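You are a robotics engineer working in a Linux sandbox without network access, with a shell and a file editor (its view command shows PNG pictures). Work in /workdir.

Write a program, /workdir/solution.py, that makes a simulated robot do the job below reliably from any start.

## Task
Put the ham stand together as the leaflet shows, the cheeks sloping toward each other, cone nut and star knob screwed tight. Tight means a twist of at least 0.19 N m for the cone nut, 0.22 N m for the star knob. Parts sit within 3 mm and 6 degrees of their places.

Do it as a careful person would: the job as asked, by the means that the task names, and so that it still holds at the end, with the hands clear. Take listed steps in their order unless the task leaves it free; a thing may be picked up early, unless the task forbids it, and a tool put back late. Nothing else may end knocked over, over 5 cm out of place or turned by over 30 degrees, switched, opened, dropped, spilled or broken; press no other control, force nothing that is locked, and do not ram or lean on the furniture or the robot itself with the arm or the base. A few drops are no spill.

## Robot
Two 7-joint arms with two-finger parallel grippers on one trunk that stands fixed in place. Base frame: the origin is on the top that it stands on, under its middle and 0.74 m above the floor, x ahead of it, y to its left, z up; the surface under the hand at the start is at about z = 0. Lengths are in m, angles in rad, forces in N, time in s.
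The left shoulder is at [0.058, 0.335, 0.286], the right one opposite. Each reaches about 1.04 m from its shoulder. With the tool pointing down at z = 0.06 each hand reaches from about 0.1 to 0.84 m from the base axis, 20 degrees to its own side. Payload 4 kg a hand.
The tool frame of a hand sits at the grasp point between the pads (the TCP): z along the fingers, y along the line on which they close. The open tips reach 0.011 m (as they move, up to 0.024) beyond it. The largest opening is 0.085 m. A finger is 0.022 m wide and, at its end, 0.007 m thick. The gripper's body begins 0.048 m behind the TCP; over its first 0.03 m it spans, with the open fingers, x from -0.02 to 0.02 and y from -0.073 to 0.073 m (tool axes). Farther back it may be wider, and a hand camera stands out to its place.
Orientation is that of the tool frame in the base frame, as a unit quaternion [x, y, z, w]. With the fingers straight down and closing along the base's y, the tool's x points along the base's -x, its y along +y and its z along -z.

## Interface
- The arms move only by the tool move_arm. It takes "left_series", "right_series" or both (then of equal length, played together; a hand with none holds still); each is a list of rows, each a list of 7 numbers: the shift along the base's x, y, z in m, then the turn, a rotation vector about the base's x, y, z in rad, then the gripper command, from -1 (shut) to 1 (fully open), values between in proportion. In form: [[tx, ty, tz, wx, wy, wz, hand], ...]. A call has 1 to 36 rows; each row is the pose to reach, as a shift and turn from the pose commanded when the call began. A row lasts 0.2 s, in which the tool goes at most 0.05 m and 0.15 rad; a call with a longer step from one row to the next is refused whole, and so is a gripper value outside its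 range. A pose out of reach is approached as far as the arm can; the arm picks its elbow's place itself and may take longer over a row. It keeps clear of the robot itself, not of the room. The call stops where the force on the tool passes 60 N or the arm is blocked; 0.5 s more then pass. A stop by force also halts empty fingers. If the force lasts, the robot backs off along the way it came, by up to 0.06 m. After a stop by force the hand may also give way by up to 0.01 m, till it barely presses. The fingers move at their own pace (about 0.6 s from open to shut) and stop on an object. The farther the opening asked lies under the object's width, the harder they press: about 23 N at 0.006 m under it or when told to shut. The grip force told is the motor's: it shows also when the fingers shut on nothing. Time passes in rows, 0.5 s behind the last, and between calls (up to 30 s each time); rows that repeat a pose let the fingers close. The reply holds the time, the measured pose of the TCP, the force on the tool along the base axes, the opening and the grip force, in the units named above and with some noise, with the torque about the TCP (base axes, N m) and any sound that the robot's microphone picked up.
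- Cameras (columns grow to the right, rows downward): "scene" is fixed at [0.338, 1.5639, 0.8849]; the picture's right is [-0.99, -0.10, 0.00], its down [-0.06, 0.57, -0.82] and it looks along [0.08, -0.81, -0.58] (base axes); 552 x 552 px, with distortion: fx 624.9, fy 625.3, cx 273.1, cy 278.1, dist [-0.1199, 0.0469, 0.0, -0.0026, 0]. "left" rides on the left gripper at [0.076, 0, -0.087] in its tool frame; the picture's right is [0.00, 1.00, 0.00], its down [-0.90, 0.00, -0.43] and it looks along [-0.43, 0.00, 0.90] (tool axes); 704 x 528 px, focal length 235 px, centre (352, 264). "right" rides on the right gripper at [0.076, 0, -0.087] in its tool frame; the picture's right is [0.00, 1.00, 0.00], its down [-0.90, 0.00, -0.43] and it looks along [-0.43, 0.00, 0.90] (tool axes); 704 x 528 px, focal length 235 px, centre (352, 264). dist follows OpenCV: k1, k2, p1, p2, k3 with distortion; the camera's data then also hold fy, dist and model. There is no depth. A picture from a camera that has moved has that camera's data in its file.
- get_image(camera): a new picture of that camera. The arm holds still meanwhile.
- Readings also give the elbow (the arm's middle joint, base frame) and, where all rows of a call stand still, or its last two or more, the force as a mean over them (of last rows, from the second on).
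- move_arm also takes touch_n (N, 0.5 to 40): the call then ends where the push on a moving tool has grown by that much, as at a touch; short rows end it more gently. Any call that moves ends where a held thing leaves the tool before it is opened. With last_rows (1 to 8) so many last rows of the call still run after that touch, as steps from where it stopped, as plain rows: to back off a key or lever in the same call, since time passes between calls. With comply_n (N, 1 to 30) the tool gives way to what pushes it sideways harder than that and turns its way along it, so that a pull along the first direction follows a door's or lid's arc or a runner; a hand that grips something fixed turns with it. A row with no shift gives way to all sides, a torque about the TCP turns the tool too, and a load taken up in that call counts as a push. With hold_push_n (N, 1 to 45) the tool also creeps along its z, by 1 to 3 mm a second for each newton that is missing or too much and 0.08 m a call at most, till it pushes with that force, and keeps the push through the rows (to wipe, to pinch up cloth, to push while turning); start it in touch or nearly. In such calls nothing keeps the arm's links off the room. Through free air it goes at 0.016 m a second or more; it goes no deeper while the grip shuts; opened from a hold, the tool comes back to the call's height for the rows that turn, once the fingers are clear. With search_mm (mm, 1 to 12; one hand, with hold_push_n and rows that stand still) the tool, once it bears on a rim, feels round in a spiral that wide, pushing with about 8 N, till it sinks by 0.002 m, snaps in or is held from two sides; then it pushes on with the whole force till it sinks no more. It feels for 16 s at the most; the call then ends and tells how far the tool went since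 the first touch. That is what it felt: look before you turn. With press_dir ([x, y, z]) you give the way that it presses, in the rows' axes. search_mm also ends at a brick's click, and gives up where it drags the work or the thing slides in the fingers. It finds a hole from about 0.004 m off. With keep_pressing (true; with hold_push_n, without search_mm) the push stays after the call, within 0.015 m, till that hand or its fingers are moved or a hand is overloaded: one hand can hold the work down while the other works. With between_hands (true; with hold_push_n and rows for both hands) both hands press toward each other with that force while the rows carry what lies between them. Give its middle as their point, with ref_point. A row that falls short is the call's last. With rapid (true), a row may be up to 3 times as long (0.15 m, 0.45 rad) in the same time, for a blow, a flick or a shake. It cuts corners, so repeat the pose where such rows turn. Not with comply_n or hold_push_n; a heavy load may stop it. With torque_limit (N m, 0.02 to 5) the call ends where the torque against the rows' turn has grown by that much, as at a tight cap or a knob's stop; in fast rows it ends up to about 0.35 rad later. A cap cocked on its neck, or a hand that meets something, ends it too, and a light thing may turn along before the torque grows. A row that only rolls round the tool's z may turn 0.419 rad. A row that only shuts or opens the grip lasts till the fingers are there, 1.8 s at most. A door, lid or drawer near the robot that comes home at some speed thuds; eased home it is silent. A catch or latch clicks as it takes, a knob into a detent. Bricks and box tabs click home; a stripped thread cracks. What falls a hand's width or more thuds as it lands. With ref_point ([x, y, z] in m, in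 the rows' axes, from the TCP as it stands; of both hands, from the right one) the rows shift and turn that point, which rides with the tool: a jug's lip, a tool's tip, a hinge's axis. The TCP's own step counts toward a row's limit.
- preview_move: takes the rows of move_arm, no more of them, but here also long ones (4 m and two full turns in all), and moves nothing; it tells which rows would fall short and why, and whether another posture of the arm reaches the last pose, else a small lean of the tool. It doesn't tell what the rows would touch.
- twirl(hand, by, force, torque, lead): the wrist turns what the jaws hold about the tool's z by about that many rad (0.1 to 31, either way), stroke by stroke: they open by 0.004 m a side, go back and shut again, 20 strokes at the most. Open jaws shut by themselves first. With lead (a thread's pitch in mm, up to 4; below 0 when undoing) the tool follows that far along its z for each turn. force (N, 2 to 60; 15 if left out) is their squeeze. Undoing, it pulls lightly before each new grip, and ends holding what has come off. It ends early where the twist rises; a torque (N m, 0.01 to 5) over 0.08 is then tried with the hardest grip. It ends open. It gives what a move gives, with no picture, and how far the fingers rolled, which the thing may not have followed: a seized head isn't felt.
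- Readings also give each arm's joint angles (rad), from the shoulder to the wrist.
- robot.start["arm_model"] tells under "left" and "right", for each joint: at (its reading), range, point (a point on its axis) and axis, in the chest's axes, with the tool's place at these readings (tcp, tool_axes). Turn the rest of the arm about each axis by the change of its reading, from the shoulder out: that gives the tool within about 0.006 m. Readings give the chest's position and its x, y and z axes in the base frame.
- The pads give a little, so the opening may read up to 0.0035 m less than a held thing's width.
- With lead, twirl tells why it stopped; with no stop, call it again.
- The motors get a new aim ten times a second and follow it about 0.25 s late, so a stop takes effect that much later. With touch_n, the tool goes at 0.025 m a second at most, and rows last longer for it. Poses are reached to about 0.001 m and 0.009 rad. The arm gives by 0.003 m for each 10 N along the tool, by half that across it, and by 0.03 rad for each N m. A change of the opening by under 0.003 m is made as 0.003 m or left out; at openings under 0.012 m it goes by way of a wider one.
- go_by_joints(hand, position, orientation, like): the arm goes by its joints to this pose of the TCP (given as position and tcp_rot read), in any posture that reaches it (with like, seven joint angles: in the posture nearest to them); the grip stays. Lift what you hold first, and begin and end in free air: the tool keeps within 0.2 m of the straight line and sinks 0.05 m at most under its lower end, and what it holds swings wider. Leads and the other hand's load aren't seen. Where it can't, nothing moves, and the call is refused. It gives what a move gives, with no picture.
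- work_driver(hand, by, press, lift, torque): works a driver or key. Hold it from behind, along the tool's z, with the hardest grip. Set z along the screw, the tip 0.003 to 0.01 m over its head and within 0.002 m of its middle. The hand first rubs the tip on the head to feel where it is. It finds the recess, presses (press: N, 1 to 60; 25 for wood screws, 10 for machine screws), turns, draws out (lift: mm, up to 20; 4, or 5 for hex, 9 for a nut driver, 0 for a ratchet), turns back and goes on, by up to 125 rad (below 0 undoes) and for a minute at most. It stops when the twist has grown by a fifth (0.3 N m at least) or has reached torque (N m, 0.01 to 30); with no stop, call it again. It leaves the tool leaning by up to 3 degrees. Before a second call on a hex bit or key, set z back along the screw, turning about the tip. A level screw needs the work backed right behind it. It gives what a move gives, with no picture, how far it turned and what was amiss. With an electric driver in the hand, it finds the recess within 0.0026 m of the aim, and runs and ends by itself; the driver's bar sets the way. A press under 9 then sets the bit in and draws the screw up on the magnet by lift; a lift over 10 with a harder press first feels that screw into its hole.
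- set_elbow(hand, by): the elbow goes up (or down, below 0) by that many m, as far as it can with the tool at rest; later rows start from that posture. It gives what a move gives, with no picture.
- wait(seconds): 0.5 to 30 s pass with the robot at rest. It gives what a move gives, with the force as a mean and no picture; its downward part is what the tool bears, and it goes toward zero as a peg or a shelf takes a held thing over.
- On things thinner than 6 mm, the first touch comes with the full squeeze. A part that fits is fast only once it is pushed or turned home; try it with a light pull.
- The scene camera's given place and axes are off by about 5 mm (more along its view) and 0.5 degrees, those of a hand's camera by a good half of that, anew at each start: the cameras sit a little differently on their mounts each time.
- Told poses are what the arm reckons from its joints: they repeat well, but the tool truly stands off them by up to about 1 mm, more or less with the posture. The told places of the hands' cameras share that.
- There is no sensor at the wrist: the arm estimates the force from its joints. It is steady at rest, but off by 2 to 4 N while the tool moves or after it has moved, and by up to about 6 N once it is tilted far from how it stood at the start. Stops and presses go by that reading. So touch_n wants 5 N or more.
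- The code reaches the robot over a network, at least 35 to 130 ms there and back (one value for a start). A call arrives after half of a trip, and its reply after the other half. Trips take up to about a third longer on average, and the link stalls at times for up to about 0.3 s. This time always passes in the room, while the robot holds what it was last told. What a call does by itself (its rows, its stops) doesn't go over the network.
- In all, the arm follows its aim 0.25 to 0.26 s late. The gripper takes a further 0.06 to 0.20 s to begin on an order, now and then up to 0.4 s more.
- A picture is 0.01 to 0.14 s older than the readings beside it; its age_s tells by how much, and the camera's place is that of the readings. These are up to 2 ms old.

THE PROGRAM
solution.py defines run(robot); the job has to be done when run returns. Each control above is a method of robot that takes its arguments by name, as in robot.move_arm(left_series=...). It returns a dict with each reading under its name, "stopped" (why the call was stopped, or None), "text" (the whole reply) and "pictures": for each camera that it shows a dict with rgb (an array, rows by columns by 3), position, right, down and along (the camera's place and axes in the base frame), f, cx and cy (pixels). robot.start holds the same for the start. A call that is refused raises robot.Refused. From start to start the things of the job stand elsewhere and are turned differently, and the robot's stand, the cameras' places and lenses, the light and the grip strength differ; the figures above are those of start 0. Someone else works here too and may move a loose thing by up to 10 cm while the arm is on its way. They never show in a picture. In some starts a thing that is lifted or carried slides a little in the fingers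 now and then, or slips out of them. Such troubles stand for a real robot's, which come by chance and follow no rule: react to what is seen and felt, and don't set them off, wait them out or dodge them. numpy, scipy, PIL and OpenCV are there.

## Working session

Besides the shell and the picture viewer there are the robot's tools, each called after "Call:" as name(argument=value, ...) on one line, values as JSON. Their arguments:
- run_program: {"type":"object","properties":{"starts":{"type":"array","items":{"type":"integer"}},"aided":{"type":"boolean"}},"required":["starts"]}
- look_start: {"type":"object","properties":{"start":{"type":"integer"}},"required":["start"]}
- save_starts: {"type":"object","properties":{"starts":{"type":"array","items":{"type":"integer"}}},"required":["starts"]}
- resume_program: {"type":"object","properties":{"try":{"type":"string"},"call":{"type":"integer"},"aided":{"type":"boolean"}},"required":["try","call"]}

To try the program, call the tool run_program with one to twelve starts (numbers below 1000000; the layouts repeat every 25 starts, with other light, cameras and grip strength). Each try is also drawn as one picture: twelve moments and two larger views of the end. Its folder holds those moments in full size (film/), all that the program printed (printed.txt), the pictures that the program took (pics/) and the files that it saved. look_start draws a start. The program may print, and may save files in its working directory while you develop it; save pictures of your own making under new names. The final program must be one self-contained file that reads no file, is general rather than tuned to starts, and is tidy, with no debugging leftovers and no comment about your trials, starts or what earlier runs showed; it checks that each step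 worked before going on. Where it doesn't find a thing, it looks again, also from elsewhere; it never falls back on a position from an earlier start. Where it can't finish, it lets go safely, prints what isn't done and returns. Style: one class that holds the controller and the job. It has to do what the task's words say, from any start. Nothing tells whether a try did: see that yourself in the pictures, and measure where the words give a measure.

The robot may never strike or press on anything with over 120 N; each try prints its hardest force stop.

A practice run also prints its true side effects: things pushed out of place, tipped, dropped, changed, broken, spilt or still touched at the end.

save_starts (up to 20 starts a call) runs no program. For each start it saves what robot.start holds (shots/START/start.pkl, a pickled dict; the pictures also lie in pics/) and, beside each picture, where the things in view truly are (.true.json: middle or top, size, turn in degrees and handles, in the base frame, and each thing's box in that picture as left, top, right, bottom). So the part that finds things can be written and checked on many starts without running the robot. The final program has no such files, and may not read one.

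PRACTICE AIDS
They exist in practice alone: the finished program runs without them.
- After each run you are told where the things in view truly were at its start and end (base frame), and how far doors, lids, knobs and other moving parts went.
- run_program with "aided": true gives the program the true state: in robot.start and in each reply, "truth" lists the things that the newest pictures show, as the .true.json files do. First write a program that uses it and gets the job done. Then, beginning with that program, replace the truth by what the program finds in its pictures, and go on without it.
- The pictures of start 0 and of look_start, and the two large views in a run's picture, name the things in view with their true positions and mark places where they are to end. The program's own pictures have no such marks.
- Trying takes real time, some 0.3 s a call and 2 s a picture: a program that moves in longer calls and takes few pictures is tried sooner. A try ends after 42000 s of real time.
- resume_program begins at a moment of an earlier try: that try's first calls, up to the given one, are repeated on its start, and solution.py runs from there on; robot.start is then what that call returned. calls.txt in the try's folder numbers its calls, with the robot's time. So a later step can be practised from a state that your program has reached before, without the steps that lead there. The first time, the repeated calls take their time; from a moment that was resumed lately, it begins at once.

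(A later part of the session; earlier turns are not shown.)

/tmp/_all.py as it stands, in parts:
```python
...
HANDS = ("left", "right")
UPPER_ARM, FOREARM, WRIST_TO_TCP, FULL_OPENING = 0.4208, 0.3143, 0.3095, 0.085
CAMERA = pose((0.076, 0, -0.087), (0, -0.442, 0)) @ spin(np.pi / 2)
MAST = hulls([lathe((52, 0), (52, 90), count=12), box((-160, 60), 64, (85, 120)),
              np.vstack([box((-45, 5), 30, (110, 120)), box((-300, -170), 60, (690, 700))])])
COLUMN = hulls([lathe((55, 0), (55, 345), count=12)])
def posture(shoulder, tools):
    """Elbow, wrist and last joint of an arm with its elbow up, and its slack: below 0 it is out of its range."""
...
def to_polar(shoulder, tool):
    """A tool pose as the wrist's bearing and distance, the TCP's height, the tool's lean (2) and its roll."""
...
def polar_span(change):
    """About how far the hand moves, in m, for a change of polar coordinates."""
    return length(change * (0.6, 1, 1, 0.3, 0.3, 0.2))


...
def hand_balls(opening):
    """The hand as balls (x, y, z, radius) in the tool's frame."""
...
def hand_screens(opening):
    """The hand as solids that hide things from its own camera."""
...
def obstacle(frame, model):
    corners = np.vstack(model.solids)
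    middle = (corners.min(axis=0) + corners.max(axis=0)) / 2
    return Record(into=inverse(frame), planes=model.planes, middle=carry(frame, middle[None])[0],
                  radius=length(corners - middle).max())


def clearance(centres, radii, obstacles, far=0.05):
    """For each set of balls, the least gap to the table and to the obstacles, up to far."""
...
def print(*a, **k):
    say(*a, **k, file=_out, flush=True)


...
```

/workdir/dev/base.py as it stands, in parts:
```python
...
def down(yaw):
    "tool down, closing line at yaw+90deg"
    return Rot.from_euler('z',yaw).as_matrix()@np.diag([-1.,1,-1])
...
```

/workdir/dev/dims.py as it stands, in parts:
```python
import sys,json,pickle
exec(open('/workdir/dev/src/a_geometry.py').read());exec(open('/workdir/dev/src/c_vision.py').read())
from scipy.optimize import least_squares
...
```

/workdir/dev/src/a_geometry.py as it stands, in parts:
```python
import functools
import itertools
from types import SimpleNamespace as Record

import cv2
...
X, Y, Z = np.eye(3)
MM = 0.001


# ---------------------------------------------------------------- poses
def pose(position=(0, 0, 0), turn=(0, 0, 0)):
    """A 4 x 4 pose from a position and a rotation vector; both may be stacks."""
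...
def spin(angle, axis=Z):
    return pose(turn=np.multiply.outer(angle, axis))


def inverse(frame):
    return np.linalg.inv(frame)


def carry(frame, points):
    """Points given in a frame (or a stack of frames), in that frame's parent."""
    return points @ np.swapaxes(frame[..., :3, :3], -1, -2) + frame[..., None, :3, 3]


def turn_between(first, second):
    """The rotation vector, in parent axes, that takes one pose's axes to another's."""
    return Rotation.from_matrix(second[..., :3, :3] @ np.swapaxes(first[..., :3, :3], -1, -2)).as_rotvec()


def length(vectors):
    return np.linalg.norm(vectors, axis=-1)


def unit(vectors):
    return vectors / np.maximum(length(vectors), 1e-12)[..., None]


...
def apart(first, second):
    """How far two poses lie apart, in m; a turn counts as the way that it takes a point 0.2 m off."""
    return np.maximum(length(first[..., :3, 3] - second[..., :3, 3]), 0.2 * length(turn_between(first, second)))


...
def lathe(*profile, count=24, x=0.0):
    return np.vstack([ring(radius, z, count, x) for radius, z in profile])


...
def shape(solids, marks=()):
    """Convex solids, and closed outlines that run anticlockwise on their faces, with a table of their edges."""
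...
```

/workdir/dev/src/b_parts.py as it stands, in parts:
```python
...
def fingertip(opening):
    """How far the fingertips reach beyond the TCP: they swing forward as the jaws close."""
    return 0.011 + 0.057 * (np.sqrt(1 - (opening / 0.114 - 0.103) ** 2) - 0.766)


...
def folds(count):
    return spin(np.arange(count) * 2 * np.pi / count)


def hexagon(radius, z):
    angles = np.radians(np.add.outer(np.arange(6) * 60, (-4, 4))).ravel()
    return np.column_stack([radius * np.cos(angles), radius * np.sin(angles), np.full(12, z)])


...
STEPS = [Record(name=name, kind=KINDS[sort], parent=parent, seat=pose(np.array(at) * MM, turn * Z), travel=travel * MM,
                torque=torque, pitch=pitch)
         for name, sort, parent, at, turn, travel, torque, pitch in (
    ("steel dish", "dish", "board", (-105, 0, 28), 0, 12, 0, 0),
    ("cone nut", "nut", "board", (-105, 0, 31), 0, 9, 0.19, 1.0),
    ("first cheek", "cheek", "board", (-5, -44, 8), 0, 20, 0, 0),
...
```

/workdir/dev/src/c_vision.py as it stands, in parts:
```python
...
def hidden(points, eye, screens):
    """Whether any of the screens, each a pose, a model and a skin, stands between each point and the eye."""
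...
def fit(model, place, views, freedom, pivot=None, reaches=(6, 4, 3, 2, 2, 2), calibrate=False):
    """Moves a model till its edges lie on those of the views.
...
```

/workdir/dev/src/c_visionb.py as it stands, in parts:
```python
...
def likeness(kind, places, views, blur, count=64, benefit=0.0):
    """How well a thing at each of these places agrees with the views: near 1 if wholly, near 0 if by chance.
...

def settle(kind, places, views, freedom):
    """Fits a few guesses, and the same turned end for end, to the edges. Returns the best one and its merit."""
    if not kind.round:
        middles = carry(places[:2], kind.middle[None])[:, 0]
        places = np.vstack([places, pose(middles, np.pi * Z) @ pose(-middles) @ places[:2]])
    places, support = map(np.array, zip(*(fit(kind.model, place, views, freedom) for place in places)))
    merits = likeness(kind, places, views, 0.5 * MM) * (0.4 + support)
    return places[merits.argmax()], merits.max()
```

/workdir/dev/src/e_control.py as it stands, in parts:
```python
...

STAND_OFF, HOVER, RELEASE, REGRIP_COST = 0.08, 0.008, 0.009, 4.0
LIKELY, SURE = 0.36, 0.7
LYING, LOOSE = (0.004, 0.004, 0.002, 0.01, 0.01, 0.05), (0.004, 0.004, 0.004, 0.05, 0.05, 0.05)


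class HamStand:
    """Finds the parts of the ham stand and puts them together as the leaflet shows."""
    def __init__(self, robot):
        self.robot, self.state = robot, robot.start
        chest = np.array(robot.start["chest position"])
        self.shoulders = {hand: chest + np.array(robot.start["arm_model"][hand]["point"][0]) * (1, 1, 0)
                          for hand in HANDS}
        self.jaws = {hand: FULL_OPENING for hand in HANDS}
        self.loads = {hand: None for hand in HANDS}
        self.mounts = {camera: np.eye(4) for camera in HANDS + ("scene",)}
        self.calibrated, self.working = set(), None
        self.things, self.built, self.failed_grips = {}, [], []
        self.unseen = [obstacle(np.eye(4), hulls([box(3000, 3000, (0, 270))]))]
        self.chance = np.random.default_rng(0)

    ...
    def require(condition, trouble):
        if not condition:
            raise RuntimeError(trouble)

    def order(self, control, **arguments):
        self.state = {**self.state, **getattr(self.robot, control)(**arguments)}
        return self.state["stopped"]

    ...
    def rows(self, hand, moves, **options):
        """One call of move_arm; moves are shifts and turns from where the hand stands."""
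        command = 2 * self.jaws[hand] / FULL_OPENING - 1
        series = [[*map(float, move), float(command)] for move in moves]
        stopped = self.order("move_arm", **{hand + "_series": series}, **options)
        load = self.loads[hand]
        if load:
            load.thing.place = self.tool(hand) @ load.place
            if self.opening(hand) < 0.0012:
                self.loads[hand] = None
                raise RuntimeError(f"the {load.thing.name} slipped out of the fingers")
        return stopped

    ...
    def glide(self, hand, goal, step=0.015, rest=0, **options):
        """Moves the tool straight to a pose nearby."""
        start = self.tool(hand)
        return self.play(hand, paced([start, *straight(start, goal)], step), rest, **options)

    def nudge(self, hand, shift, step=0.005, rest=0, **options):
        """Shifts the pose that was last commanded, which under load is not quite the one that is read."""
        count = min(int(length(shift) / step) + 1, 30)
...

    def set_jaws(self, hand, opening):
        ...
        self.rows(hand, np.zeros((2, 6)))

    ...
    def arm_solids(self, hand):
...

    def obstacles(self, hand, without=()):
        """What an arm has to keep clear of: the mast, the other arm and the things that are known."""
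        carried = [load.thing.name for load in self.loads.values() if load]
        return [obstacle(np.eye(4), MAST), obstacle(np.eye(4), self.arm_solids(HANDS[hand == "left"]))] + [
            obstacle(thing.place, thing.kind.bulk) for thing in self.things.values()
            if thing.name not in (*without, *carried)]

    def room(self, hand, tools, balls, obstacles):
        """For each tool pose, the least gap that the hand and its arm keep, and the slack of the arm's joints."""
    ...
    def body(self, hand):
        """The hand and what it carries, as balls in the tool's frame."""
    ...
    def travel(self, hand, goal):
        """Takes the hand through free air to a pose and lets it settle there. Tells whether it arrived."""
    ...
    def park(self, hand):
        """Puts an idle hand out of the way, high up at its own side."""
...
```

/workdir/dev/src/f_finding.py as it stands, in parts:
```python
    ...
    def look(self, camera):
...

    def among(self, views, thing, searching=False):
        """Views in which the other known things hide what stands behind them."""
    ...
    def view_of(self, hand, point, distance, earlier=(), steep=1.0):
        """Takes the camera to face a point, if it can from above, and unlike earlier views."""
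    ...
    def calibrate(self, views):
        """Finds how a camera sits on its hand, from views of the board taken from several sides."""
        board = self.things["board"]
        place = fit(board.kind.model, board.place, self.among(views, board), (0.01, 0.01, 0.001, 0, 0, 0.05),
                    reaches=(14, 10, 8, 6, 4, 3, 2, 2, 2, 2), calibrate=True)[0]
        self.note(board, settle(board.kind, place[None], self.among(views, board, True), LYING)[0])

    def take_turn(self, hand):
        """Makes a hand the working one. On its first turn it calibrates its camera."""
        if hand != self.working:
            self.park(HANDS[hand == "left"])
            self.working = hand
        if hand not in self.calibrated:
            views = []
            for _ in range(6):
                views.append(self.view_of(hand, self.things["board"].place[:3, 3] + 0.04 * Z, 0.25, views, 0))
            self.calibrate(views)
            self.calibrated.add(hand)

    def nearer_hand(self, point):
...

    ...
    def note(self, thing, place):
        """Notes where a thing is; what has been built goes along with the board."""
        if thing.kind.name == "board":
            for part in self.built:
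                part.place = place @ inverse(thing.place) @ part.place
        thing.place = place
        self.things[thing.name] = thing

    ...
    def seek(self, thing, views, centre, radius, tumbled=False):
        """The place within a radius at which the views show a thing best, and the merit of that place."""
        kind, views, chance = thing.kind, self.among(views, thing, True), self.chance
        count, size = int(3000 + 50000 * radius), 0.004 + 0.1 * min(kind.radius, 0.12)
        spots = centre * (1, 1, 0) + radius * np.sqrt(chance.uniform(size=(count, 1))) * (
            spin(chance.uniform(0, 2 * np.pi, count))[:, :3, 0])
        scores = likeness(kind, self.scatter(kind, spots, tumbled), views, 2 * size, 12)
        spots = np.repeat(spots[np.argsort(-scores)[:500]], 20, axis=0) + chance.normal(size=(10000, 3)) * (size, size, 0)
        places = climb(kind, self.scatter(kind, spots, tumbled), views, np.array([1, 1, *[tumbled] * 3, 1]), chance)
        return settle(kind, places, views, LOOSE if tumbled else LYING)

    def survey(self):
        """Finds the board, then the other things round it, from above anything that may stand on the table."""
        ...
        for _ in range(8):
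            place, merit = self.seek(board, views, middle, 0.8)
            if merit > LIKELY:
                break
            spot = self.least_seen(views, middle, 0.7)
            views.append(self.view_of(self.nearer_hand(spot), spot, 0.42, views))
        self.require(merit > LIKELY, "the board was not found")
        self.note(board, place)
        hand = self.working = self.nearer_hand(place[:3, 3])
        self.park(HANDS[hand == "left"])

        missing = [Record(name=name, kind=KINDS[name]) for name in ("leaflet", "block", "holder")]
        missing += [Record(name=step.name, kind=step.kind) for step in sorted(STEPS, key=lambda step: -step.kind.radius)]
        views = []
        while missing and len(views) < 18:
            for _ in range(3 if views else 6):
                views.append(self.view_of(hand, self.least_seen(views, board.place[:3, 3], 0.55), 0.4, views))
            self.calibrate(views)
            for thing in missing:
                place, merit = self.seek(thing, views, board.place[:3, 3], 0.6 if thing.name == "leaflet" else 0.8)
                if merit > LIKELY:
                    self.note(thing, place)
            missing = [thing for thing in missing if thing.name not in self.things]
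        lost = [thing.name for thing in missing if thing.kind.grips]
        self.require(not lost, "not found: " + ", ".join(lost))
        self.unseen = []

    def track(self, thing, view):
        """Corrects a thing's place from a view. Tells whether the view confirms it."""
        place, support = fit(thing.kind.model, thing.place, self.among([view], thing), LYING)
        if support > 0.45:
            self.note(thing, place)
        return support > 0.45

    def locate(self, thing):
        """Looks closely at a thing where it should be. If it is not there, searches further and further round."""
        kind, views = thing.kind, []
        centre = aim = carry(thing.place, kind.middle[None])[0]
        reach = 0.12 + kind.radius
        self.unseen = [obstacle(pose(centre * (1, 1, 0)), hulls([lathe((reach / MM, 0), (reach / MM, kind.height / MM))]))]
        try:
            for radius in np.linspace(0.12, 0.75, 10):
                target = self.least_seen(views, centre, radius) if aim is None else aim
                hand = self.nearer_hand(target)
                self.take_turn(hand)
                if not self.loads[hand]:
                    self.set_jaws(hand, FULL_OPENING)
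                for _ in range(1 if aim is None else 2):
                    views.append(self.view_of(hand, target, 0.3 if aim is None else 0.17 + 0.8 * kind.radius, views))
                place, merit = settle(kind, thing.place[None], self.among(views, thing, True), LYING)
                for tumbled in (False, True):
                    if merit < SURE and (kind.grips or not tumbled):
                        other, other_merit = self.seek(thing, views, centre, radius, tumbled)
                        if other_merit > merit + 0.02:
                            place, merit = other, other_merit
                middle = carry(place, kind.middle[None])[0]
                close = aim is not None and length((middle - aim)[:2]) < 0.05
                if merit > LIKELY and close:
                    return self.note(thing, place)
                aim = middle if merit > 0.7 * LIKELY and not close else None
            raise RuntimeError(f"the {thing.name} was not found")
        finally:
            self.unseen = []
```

```bash
cd /workdir && python3 - <<'EOF'
import re
p='dev/src/e_control.py';s=open(p).read()
s=s.replace('''LYING, LOOSE = (0.004, 0.004, 0.002, 0.01, 0.01, 0.05), (0.004, 0.004, 0.004, 0.05, 0.05, 0.05)
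''','''LYING, LOOSE = (0.004, 0.004, 0.002, 0.01, 0.01, 0.05), (0.004, 0.004, 0.004, 0.05, 0.05, 0.05)
GRIPPED, SLIDING = (0.003, 0.001, 0.003, 0.02, 0.05, 0.02), (0.01, 0.0005, 0.01, 0.02, 0.3, 0.02)
''')
s=s.replace("self.things, self.built, self.failed_grips = {}, [], []","self.things, self.built, self.tried_grips = {}, [], []")
s=s.replace('''            if self.opening(hand) < 0.0012:
                self.loads[hand] = None
''','''            if self.opening(hand) < 0.0012 or "left the tool" in (stopped or ""):
                self.loads[hand] = None
                load.thing.place[2, 3] -= carry(load.thing.place, load.thing.kind.outline)[:, 2].min()
''')
s=s.replace('''        """What an arm has to keep clear of: the mast, the other arm and the things that are known."""
        carried = [load.thing.name for load in self.loads.values() if load]
        return [obstacle(np.eye(4), MAST), obstacle(np.eye(4), self.arm_solids(HANDS[hand == "left"]))] + [
''','''        """What an arm has to keep clear of: the mast, the other arm unless that will make way, and the known things."""
        other, carried = HANDS[hand == "left"], [load.thing.name for load in self.loads.values() if load]
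        arm = (pose(self.shoulders[other] * (1, 1, 0)), COLUMN) if other == self.working else (np.eye(4), self.arm_solids(other))
        return [obstacle(np.eye(4), MAST), obstacle(*arm)] + [
''')
open(p,'w').write(s)

p='dev/src/f_finding.py';s=open(p).read()
s=s.replace('''        if hand != self.working:
            self.park(HANDS[hand == "left"])
            self.working = hand
''','''        if hand != self.working:
            self.require(self.park(HANDS[hand == "left"]), "the idle hand can't make way")
            self.working = hand
''')
s=s.replace('''        hand = self.working = self.nearer_hand(place[:3, 3])
        self.park(HANDS[hand == "left"])
''','''        hand = self.nearer_hand(place[:3, 3])
        self.park(HANDS[hand == "left"])
        self.working = hand
''')
a=s.index("    def track(self, thing, view):");b=s.index("    def locate(self, thing):")
s=s[:a]+'''    def track(self, thing, views):
        """Corrects a thing's place from some views. Tells whether they confirm it."""
        place, support = fit(thing.kind.model, thing.place, self.among(views, thing), LYING)
        if support > 0.45:
            self.note(thing, place)
        return support > 0.45

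    def regain(self, thing, views, spread, freedom, pivot):
        """The best place for a thing that may have slid or turned a little about a pivot, and its merit."""
        kind, views, guess = thing.kind, self.among(views, thing, True), thing.place
        for share in (1, 0.6, 0.3, 0.15):
            slips = self.chance.normal(size=(1500, 6)) * np.linspace(0, share, 1500)[:, None] ** 0.5 * spread
            tried = pivot @ pose(slips[:, :3], slips[:, 3:]) @ inverse(pivot) @ guess
            guess = tried[likeness(kind, tried, views, 0.003 * share).argmax()]
        return settle(kind, [thing.place, guess], views, freedom, pivot)

'''+s[b:]
s=s.replace('''                place, merit = settle(kind, thing.place[None], self.among(views, thing, True), LYING)
''','''                place, merit = self.regain(thing, views, (0.003, 0.003, 0.006, 0.03, 0.03, 0.1), LYING, pose(centre))
''')
s=s.replace('''                    return self.note(thing, place)
''','''                    self.note(thing, place)
                    return views[-2:]
''')
s=s.replace('''        """Looks closely at a thing where it should be. If it is not there, searches further and further round."""''',
'''        """Looks closely at a thing, and if it is not where it should be, further and further round. Returns the close views."""''')
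s=s.replace('''        self.note(board, settle(board.kind, place[None], self.among(views, board, True), LYING)[0])''',
'''        self.note(board, settle(board.kind, both_ways(board.kind, place[None]), self.among(views, board, True), LYING)[0])''')
s=s.replace('''        return settle(kind, places, views, LOOSE if tumbled else LYING)''','''        return settle(kind, both_ways(kind, places), views, LOOSE if tumbled else LYING)''')
s+='''
    def review(self):
        """Looks over the work, and finds anew whatever is no longer where it was."""
        board = self.things["board"]
        self.set_jaws(self.working, FULL_OPENING)
        view = self.view_of(self.working, board.place[:3, 3], 0.42)
        for thing in list(self.things.values()):
            if thing is board or thing.kind.grips and thing not in self.built:
                if likeness(thing.kind, thing.place[None], self.among([view], thing, True), 0.004, benefit=1) < DOUBTFUL:
                    self.locate(thing)
'''
open(p,'w').write(s)

p='dev/src/c_visionb.py';s=open(p).read()
a=s.index("def settle(")
s=s[:a]+'''def both_ways(kind, places):
    """Some guesses, and the best two of them turned end for end."""
    middles = carry(places[:2], kind.middle[None])[:, 0]
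    return places if kind.round else np.vstack([places, pose(middles, np.pi * Z) @ pose(-middles) @ places[:2]])


def settle(kind, places, views, freedom, pivot=None):
    """Fits a few guesses to the edges. Returns the best one and its merit; a close call goes to the first."""
    places, support = map(np.array, zip(*(fit(kind.model, place, views, freedom, pivot) for place in places)))
    merits = likeness(kind, places, views, 0.5 * MM) * (0.4 + support)
    best = np.argmax(merits + 0.02 * (np.arange(len(merits)) == 0))
    return places[best], merits[best]
'''
open(p,'w').write(s)
p='dev/src/e_control.py';s=open(p).read()
s=s.replace("LIKELY, SURE = 0.36, 0.7","DOUBTFUL, LIKELY, SURE = 0.3, 0.36, 0.7")
open(p,'w').write(s)
EOF
cat > dev/src/g_planning.py <<'EOF'

    # ------------------------------------------------------------ choosing grips

    def strain(self, hand, thing, tools, opening):
        """What it costs to have the hand open round a thing at these poses; infinite where it can't be."""
        costs = np.full(tools.shape[:-2], np.inf)
        able = (tools[..., 2, 3] - 0.1 * tools[..., 2, 2] > 0.05) & (posture(self.shoulders[hand], tools).slack > 0)
        both = np.stack([tools[able], tools[able] @ pose(-STAND_OFF * Z)])
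        gaps, slack = self.room(hand, both, hand_balls(opening), self.obstacles(hand, [thing.name]))
        strain = 2 * (1 - slack).clip(0) ** 2 + 150 * (0.008 - gaps).clip(0) + 0.5 * (hand != self.working)
        costs[able] = np.where((gaps > 0.0003) & (slack > 0), strain, np.inf).max(axis=0)
        for tried in self.tried_grips:
            costs[able] += 1.5 * (apart(tried, tools[able]) < 0.02)
        return costs

    def grip_costs(self, hand, thing, grips, places, putting=False):
        """For each place, look-alike turn and grip of a thing, the cost of taking it there or of putting it there."""
        tools = np.array([grip.held if putting else grip.tool for grip in grips])
        tools = pose(0.004 * putting * Z) @ places[..., None, None, :, :] @ thing.kind.twins[:, None] @ tools
        openings = np.array([grip.width + RELEASE if putting else grip.opening for grip in grips])
        costs = np.zeros(tools.shape[:-2])
        for opening in set(openings):
            costs[..., openings == opening] = self.strain(hand, thing, tools[..., openings == opening, :, :], opening)
        return costs

    def seat(self, step):
        return self.things[step.parent].place @ step.seat

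    def seat_costs(self, hand, thing, grips, step):
        """For each look-alike turn and grip of a thing, the cost of seating it."""
        seats = np.array([pose(height * Z) @ self.seat(step) for height in (-0.002, step.travel + HOVER)])
        return self.grip_costs(hand, thing, grips, seats, True).max(axis=0) + [grip.cost for grip in grips]

    def free_spots(self, thing):
        """Places on the table with room round them, between the parts, where a thing can be set down."""
        others = [other for other in self.things.values() if other is not thing]
        corners = np.array([other.place[:2, 3] for other in self.things.values()] + [(0.3, 0)])
        spots = np.reshape(np.meshgrid(np.arange(0.2, 0.75, 0.03), np.arange(-0.7, 0.7, 0.03), 0.02), (3, -1)).T
        edges = ConvexHull(corners).equations
        spots = spots[(spots[:, :2] @ edges[:, :2].T + edges[:, 2]).max(axis=1) < 0]
        gaps = np.min([clearance(spots[:, None] + Z, 0, [obstacle(pose(Z) @ other.place, other.kind.bulk)], 0.12)
                       for other in others], axis=0)
        reach = np.min([np.abs(length(spots - shoulder * (1, 1, 0)) - 0.48) for shoulder in self.shoulders.values()], axis=0)
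        merit, chosen = gaps - 0.2 * reach, []
        while len(chosen) < 8 and np.isfinite(merit).any():
            chosen.append(spots[merit.argmax()] * (1, 1, 0))
            merit[length(spots - spots[merit.argmax()]) < 0.08] = -np.inf
        return np.array(chosen)

    def stops(self, thing, step):
        """Poses in which a thing can lie on free spots, the cost of getting it from each one to its seat,
        and for each hand and grip the cost of going by way of the best stop."""
        kind, turns = thing.kind, spin(np.arange(12) * np.pi / 6)
        stops = np.array([pose(spot) @ turn @ rest for spot in self.free_spots(thing) for rest in kind.rests
                          for turn in turns[:1 if kind.round and abs(rest[2, 2]) > 0.99 else 12]])
        corners = carry(stops, kind.outline[::len(kind.outline) // 60 + 1]) + 0.02 * Z
        stops = stops[clearance(corners, 0, self.obstacles(self.working, [thing.name])) > 0.01]
        puts, takes = (np.array([self.grip_costs(hand, thing, kind.grips, stops, putting).min(axis=1) for hand in HANDS])
                       for putting in (True, False))
        onward = seats = np.array([self.seat_costs(hand, thing, kind.grips, step).min(axis=0) for hand in HANDS])
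        for _ in range(3):
            rest = REGRIP_COST + (takes + onward[:, None]).min(axis=(0, 2))
            by_stop = (puts + rest[:, None]).min(axis=1, initial=np.inf) + [0.3 * grip.cost for grip in kind.grips]
            onward = np.minimum(seats, by_stop)
        return stops, rest, by_stop

    def rough_grips(self, thing):
        """Grips with the jaws level, for a thing that leans or is hard to reach. They only serve to move it."""
        lean, bearing, roll = np.reshape(np.meshgrid(np.arange(5) * 0.25, np.arange(12) * np.pi / 6,
                                                     np.arange(24) * np.pi / 12), (3, -1))
        axes = spin(bearing) @ spin(lean, Y) @ spin(roll - bearing) @ spin(np.pi, X)
        axes = axes[np.abs(axes[:, 2, 1]) < 0.3]
        found = []
        for heart, back in itertools.product(carry(thing.place, thing.kind.hearts), (0.012, 0.018)):
            tools = inverse(thing.place) @ pose(heart) @ axes
            local = carry(inverse(tools), thing.kind.outline)
            between = (np.abs(local[..., 0]) < 0.016) & (local[..., 2] < 0.03 - back)
            low, high = (np.where(between, side * local[..., 1], 0).max(axis=1) for side in (-1, 1))
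            palm = (np.abs(local[..., 0]) < 0.06) & (np.abs(local[..., 1]) < 0.05) & (local[..., 2] < -0.035 - back)
            for index in np.flatnonzero((low + high < 0.066) & (low + high > 0.008) & ~palm.any(axis=1)):
                tool, width = tools[index] @ pose((0, (high - low)[index] / 2, -back)), (low + high)[index].round(3)
                found.append(Record(tool=tool, held=tool, width=width, opening=width.round(2) + 0.014,
                                    cost=3 * REGRIP_COST + 60 * width + 100 * back))
        return found

    def plan(self, thing, step):
        """The best hand and grip for a thing: to take it straight to its seat, or else to a stop on the table."""
        grips = thing.kind.grips
        picks = np.array([self.grip_costs(hand, thing, grips, thing.place) for hand in HANDS])
        onward = np.array([self.seat_costs(hand, thing, grips, step).min(axis=0) for hand in HANDS])
        direct = np.isfinite(onward)
        if (picks + onward[:, None]).min() > REGRIP_COST:
            by_stop = self.stops(thing, step)[2]
            direct, onward = onward < by_stop, np.minimum(onward, by_stop)
        costs = picks + onward[:, None]
        if not np.isfinite(costs.min()):
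            grips = self.rough_grips(thing)
            self.require(grips, f"no hand can take the {thing.name}")
            costs = np.array([self.grip_costs(hand, thing, grips, thing.place)[:1] for hand in HANDS])
            costs, direct = costs + [grip.cost for grip in grips], np.zeros((2, len(grips)), bool)
        self.require(np.isfinite(costs.min()), f"no hand can take the {thing.name}")
        hand, twin, grip = np.unravel_index(costs.argmin(), costs.shape)
        return Record(cost=costs.min(), hand=HANDS[hand], twin=thing.kind.twins[twin], grip=grips[grip],
                      direct=direct[hand, grip])
EOF
cat > dev/src/h_job.py <<'EOF'

    # ------------------------------------------------------------ taking and putting down

    def pick(self, thing, plan):
        """Takes a thing and lifts it clear."""
        hand, grip = plan.hand, plan.grip
        self.take_turn(hand)
        thing.place = expected = thing.place @ plan.twin
        self.tried_grips.append(expected @ grip.tool)
        self.set_jaws(hand, max(grip.opening, 0.06))
        self.require(self.travel(hand, expected @ grip.tool @ pose(-STAND_OFF * Z)), f"the {thing.name} is out of reach")
        self.require(self.track(thing, [self.look(hand)]) and apart(thing.place, expected) < 0.012,
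                     f"the {thing.name} is not where it was seen")
        tool = thing.place @ grip.tool
        self.set_jaws(hand, grip.opening)
        self.glide(hand, tool @ pose(-0.06 * Z))
        self.require(not self.glide(hand, tool, touch_n=10), f"the way to the {thing.name} is blocked")
        self.set_jaws(hand, 0)
        self.require(abs(self.opening(hand) - grip.width) < 0.005 or grip.cost > REGRIP_COST, f"the grip missed the {thing.name}")
        self.loads[hand] = Record(thing=thing, width=self.opening(hand) + 0.001, place=inverse(grip.held))
        self.glide(hand, pose(0.045 * Z) @ tool, 0.008, rest=1)

    def measure_load(self, hand):
        """Measures how the thing lies in the fingers now. Returns the view."""
        load, view = self.loads[hand], self.look(hand)
        place, merit = self.regain(load.thing, [view], SLIDING, GRIPPED, self.tool(hand))
        self.require(merit > DOUBTFUL, f"the {load.thing.name} can't be made out in the fingers")
        load.place, load.thing.place = inverse(self.tool(hand)) @ place, place
        view.held[load.thing.name] = place
        return view

    def grip_now(self, hand):
        load = self.loads[hand]
        return Record(held=inverse(load.place), width=load.width, cost=0.0)

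    def handiest(self, hand, places, costs):
        """Among places for the carried thing, the one that is cheapest when the way there is counted too."""
        self.require(np.isfinite(costs).any(), f"there is no way to put the {self.loads[hand].thing.name} there")
        best = np.argsort(costs)[:24]
        tools = (self.tool(hand), *places[best] @ inverse(self.loads[hand].place))
        polar = np.array([to_polar(self.shoulders[hand], tool) for tool in tools])
        return best[np.argmin(costs[best] + 0.5 * polar_span(polar[1:] - polar[0]))]

    def let_go(self, hand):
        """Opens the fingers a little and draws the hand back along them."""
        self.loads[hand] = None
        self.set_jaws(hand, max(self.jaws[hand], self.opening(hand) + RELEASE))
        self.glide(hand, self.tool(hand) @ pose(-STAND_OFF * Z), 0.01, rest=1)

    def lower(self, hand, depth):
        """Lets the hand sink till what it carries touches. Tells whether it did."""
        return bool(self.nudge(hand, -depth * Z, 0.002, touch_n=6))

    def set_down(self, hand, step):
        """Lays the carried thing on the table: in the way that is best for the next grip, or else as it hangs."""
        load, thing = self.loads[hand], self.loads[hand].thing
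        stops, rest, _ = self.stops(thing, step)
        hanging = pose(-carry(thing.place, thing.kind.middle[None])[0]) @ thing.place
        hanging = pose(-carry(hanging, thing.kind.outline)[:, 2].min() * Z) @ hanging
        others = [pose(spot) @ turn @ hanging for spot in self.free_spots(thing) for turn in folds(12)]
        stops, rest = np.vstack([stops, others]), np.append(rest.clip(None, 20), np.full(len(others), 30))
        costs = self.grip_costs(hand, thing, [self.grip_now(hand)], stops, True)[..., 0] + rest[:, None]
        stops = (stops[:, None] @ thing.kind.twins).reshape(-1, 4, 4)
        stop = stops[self.handiest(hand, stops, costs.ravel())]
        self.require(self.travel(hand, pose(0.025 * Z) @ stop @ inverse(load.place)), "the way to a free spot is blocked")
        with contextlib.suppress(RuntimeError):
            self.measure_load(hand)
        self.lower(hand, carry(thing.place, thing.kind.outline)[:, 2].min() + 0.004)
        self.let_go(hand)

    # ------------------------------------------------------------ putting parts together

    def vantage(self, hand, tool, mouth):
        """A pose beside the given one, from which the camera sees the mouth of a seat past the carried thing."""
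        load = self.loads[hand]
        shifts = MM * lathe((0, 25), (20, 20), (40, 20), (60, 20), count=8)
        tools = pose(shifts) @ tool
        gaps, slack = self.room(hand, tools, self.body(hand), self.obstacles(hand))
        covered = [hidden(mouth + MM * lathe((10, 0), (22, 0), count=12), (each @ CAMERA)[:3, 3],
                          [(each @ load.place, load.thing.kind.model, 0.002), (each, hand_screens(load.width), 0.002)]).mean()
                   for each in tools]
        return tools[np.argmin(covered + 6 * length(shifts) + 2 * (gaps < 0.006) + 2 * (slack < 0.05))]

    def line_up(self, hand, step):
        """Brings the carried thing right over its seat, after seeing both in one picture. Returns the seat."""
        load, thing, parent = self.loads[hand], self.loads[hand].thing, self.things[step.parent]
        lift = pose((step.travel + HOVER) * Z)
        for _ in range(4):
            costs = self.seat_costs(hand, thing, [self.grip_now(hand)], step)[:, 0]
            twin = thing.kind.twins[self.handiest(hand, self.seat(step) @ thing.kind.twins, costs)]
            planned = lift @ self.seat(step) @ twin @ inverse(load.place)
            self.require(self.travel(hand, self.vantage(hand, planned, self.seat(step)[:3, 3] + step.travel * Z)),
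                         f"the {thing.name} can't be carried to its place")
            self.require(self.track(parent, [self.measure_load(hand)]), f"the {parent.name} is not where it was")
            seat, measured = self.seat(step) @ twin, load.place
            if thing.kind.round:
                seat = seat @ spin(turn_between(seat, planned @ measured)[2])
            if apart(lift @ seat @ inverse(measured), planned) < 0.008:
                self.glide(hand, lift @ seat @ inverse(measured), 0.008, rest=1)
                self.measure_load(hand)
                if length(load.place[:3, 3] - measured[:3, 3]) < 0.002:
                    load.place = measured
                    return seat
        raise RuntimeError(f"the {thing.name} doesn't stay still in the fingers")

    def feel_in(self, hand, step, seat):
        """Taps the carried thing down where its seat most likely is, then beside that, till it goes in."""
        load = self.loads[hand]
        spots = MM * np.reshape(np.mgrid[-4:4:33j, -4:4:33j, 0:1], (3, -1)).T
        catches = np.exp(-(length(spots[:, None] - spots) / CATCH) ** 4)
        belief = 1 / (1 + (length(spots) / 0.0015) ** 2) ** 2

        def tap(spot):
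            self.glide(hand, pose(spot + (step.travel + 0.004) * Z) @ seat @ inverse(load.place), rest=1)
            off = (load.thing.place - seat)[:3, 3] * (1, 1, 0)
            self.lower(hand, step.travel + 0.008)
            height = (load.thing.place - seat)[2, 3]
            return off, height

        rim = step.travel - 0.003
        if step.torque:
            rim = tap(0.007 * unit(self.tool(hand)[:3, 1] * (1, 1, 0)))[1]
            self.nudge(hand, 0.005 * Z)
        for _ in range(20):
            off, height = tap(spots[np.argmax(catches @ belief)])
            if height < rim - 0.0015:
                return
            belief *= 1 - 0.9 * np.exp(-(length(spots - off) / CATCH) ** 4)
            self.nudge(hand, 0.005 * Z)
        raise RuntimeError(f"the {load.thing.name} doesn't go in")

    def insert(self, hand, step):
        """Puts the carried thing into its seat, or a screwed one on to its thread, and lets go once it is seen there."""
        thing = self.loads[hand].thing
        seat = self.line_up(hand, step)
        self.feel_in(hand, step, seat)
        if not step.torque and (thing.place - seat)[2, 3] > 0.003:
            self.nudge(hand, -((thing.place - seat)[2, 3] + 0.004) * Z, 0.001, touch_n=12)
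        self.measure_load(hand)
        shift, turn = misfit(thing.kind, thing.place, seat)[:2]
        self.require(length(shift[:2]) < 0.006 and turn < 0.2 and shift[2] < step.travel - 0.005 * (not step.torque),
                     f"the {thing.name} did not go in")
        self.let_go(hand)

    def tighten(self, thing, step):
        """Grips a screwed part from above and turns it till the twist has risen."""
        grip, parent = thing.kind.grips[0], self.things[step.parent]
        height = (inverse(self.seat(step)) @ thing.place)[2, 3]
        options = []
        for hand, lean in itertools.product(HANDS, np.radians([0, 2, 4, 6, 7, 8, 9, 10])):
            outward = unit((thing.place[:3, 3] - self.shoulders[hand]) * (1, 1, 0))
            pivot = pose(height * Z + carry(grip.tool, fingertip(grip.width) * Z[None] - 0.006 * Z)[0])
            pivot = pose(carry(self.seat(step), pivot[None, :3, 3])[0])
            tools = pivot @ spin(lean, np.cross(outward, Z)) @ inverse(pivot) @ self.seat(step) @ pose(height * Z) @ folds(24) @ grip.tool
            costs = self.strain(hand, thing, tools, grip.opening)
            costs = ndimage.maximum_filter1d(costs, 11, mode="wrap") + 30 * lean
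            options.append((costs.min(), hand, inverse(parent.place) @ tools[costs.argmin()]))
        cost, hand, tool = min(options, key=lambda option: option[0])
        self.require(np.isfinite(cost), f"there is no room to turn the {thing.name}")
        self.take_turn(hand)
        self.set_jaws(hand, 0.06)
        self.require(self.travel(hand, parent.place @ tool @ pose(-0.05 * Z)), f"the {thing.name} is out of reach")
        self.require(self.track(parent, [self.look(hand)]), f"the {parent.name} is not where it was")
        self.set_jaws(hand, grip.opening)
        self.require(not self.glide(hand, parent.place @ tool, touch_n=10), f"the way to the {thing.name} is blocked")
        tight = self.twirl(hand, step)
        self.let_go(hand)
        return tight

    def twirl(self, hand, step):
        for _ in range(5):
            tool = self.tool(hand)
            self.order("twirl", hand=hand, by=12, lead=step.pitch, force=20, torque=step.torque + 0.1)
            self.jaws[hand] = self.opening(hand)
            if "twist" in self.state["text"]:
                return True
        return False

    # ------------------------------------------------------------ the job

    def inspect(self, thing, step):
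        """Finds a thing. Tells whether it is in line with its seat, and how high above that it is."""
        parent, views = self.things[step.parent], self.locate(thing)
        if length(misfit(thing.kind, thing.place, self.seat(step))[0]) < 0.04 and not self.track(parent, views):
            self.locate(parent)
        shift, turn, twin = misfit(thing.kind, thing.place, self.seat(step))
        thing.place = thing.place @ inverse(twin)
        return length(shift[:2]) < 0.003 and turn < 0.1, shift[2]

    def recover(self, step):
        """Frees the working hand after a trouble: it lays down what it carries and draws back."""
        hand = self.working
        with contextlib.suppress(RuntimeError):
            if self.loads[hand]:
                self.glide(hand, pose(0.04 * Z) @ self.tool(hand), 0.008, rest=1)
                with contextlib.suppress(RuntimeError):
                    self.measure_load(hand)
                return self.set_down(hand, step)
        if self.loads[hand]:
            self.lower(hand, 0.3)
        self.let_go(hand)

    def do_step(self, step):
        """Works at one step of the leaflet till the part is seen in its place."""
        thing, tight, trouble = self.things[step.name], False, "it did not come to sit in its place"
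        for _ in range(14):
            try:
                in_line, height = self.inspect(thing, step)
                if in_line and height < 0.003 and (tight or not step.torque):
                    return self.built.append(thing)
                if in_line and step.torque and height < step.travel:
                    tight = self.tighten(thing, step)
                    continue
                plan = self.plan(thing, step)
                self.pick(thing, plan)
                if plan.direct:
                    self.measure_load(plan.hand)
                    self.insert(plan.hand, step)
                else:
                    with contextlib.suppress(RuntimeError):
                        self.measure_load(plan.hand)
                    self.set_down(plan.hand, step)
            except (RuntimeError, self.robot.Refused) as error:
                trouble = error
                print(f"{step.name}: {trouble}; trying again")
                self.recover(step)
                self.review()
        raise RuntimeError(f"{step.name}: {trouble}")

    def work(self):
        try:
            self.survey()
            for step in STEPS:
                self.review()
                self.do_step(step)
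        except (RuntimeError, self.robot.Refused) as trouble:
            print(f"Stopped: {trouble}")
        for hand in HANDS:
            self.park(hand)
        missing = [step.name for step in STEPS if self.things.get(step.name) not in self.built]
        print("Not done: " + ", ".join(missing) if missing else "The ham stand is put together.")


def run(robot):
    HamStand(robot).work()
EOF
rm dev/src/g_job.py
python3 - <<'EOF'
p='/workdir/dev/src/a_geometry.py';s=open(p).read()
s=s.replace("import functools\n","import contextlib\nimport functools\n")
s=s.replace('''from types import SimpleNamespace as Record
''','''from types import SimpleNamespace
''').replace('''MM = 0.001
''','''MM = 0.001
Record = SimpleNamespace
''',1)
s=s.replace('''from types import SimpleNamespace
''','''from types import SimpleNamespace as Record
''').replace("Record = SimpleNamespace\n","")
open(p,'w').write(s)
p='/workdir/dev/src/b_parts.py';s=open(p).read()
s=s.replace('''def hexagon(''','''def misfit(kind, place, seat):
    """How far a thing's middle is shifted from its seat, by what angle it is turned, and the twin that it lies as."""
    turns = turn_between(np.eye(4), inverse(seat @ kind.twins) @ place)
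    best = length(turns).argmin()
    shift = carry(place, kind.middle[None])[0] - carry(seat, kind.middle[None])[0]
    return shift, length(turns[best] * (1, 1, not kind.round)), kind.twins[best]


def hexagon(''')
open(p,'w').write(s)
p='/workdir/dev/src/e_control.py';s=open(p).read()
s=s.replace("STAND_OFF, HOVER, RELEASE, REGRIP_COST = 0.08, 0.008, 0.009, 4.0","STAND_OFF, HOVER, RELEASE, CATCH, REGRIP_COST = 0.08, 0.008, 0.009, 0.0007, 4.0")
s=s.replace("self.things, self.built, self.tried_grips = {}, [], []","self.things, self.built, self.tried_grips = {}, {}, []")
open(p,'w').write(s)
p='/workdir/dev/src/f_finding.py';s=open(p).read()
s=s.replace("for part in self.built:","for part in self.built.values():").replace("thing not in self.built","thing.name not in self.built")
open(p,'w').write(s)
p='/workdir/dev/src/h_job.py';s=open(p).read()
s=s.replace("                    return self.built.append(thing)\n","                    self.built[step.name] = thing\n                    return\n").replace("if self.things.get(step.name) not in self.built","if step.name not in self.built")
open(p,'w').write(s)
EOF
```

```text
(no output)
```

```bash
cd /workdir && ls runs/018_start4/pics | head -8; ls runs/018_start4/pics | wc -l; du -sh runs; df -h /workdir | tail -1; head -12 runs/018_start4/calls.txt | cut -c1-150; python3 -c "
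import json;print(json.load(open('/workdir/shots/4/pics/000_right.true.json'))['things'][:3])"
```

```text
000_left.json
000_left.png
000_right.json
000_right.png
000_scene.json
000_scene.png
017_right.json
017_right.png
178
1001M	runs
/dev/vda        252G  2.5G   79G   4% /
1 1.8 s move_arm
2 4.2 s move_arm
3 5.8 s move_arm
4 8.5 s move_arm
5 12.1 s move_arm
6 14.9 s move_arm
7 16.5 s set_elbow
8 19.3 s move_arm
9 21.0 s move_arm
10 23.6 s move_arm
11 24.7 s set_elbow
12 25.7 s move_arm
[{'name': 'ham stand board', 'centre': [0.543, -0.251, 0.02], 'size': [0.35, 0.15, 0.04], 'yaw': 143.0, 'tilt': 0, 'foot_top_z': [0.0, 0.04], 'box': [375, 163, 598, 361]}, {'name': 'stand post', 'centre': [0.319, 0.148, 0.1], 'size': [0.036, 0.036, 0.2], 'yaw': 98.0, 'tilt': 0, 'foot_top_z': [0.0, 0.2]}, {'name': 'stand arm', 'centre': [0.263, -0.002, 0.009], 'size': [0.106, 0.036, 0.018], 'yaw': 106.0, 'tilt': 0, 'foot_top_z': [0.0, 0.018], 'box': [659, 69, 704, 112]}]
```

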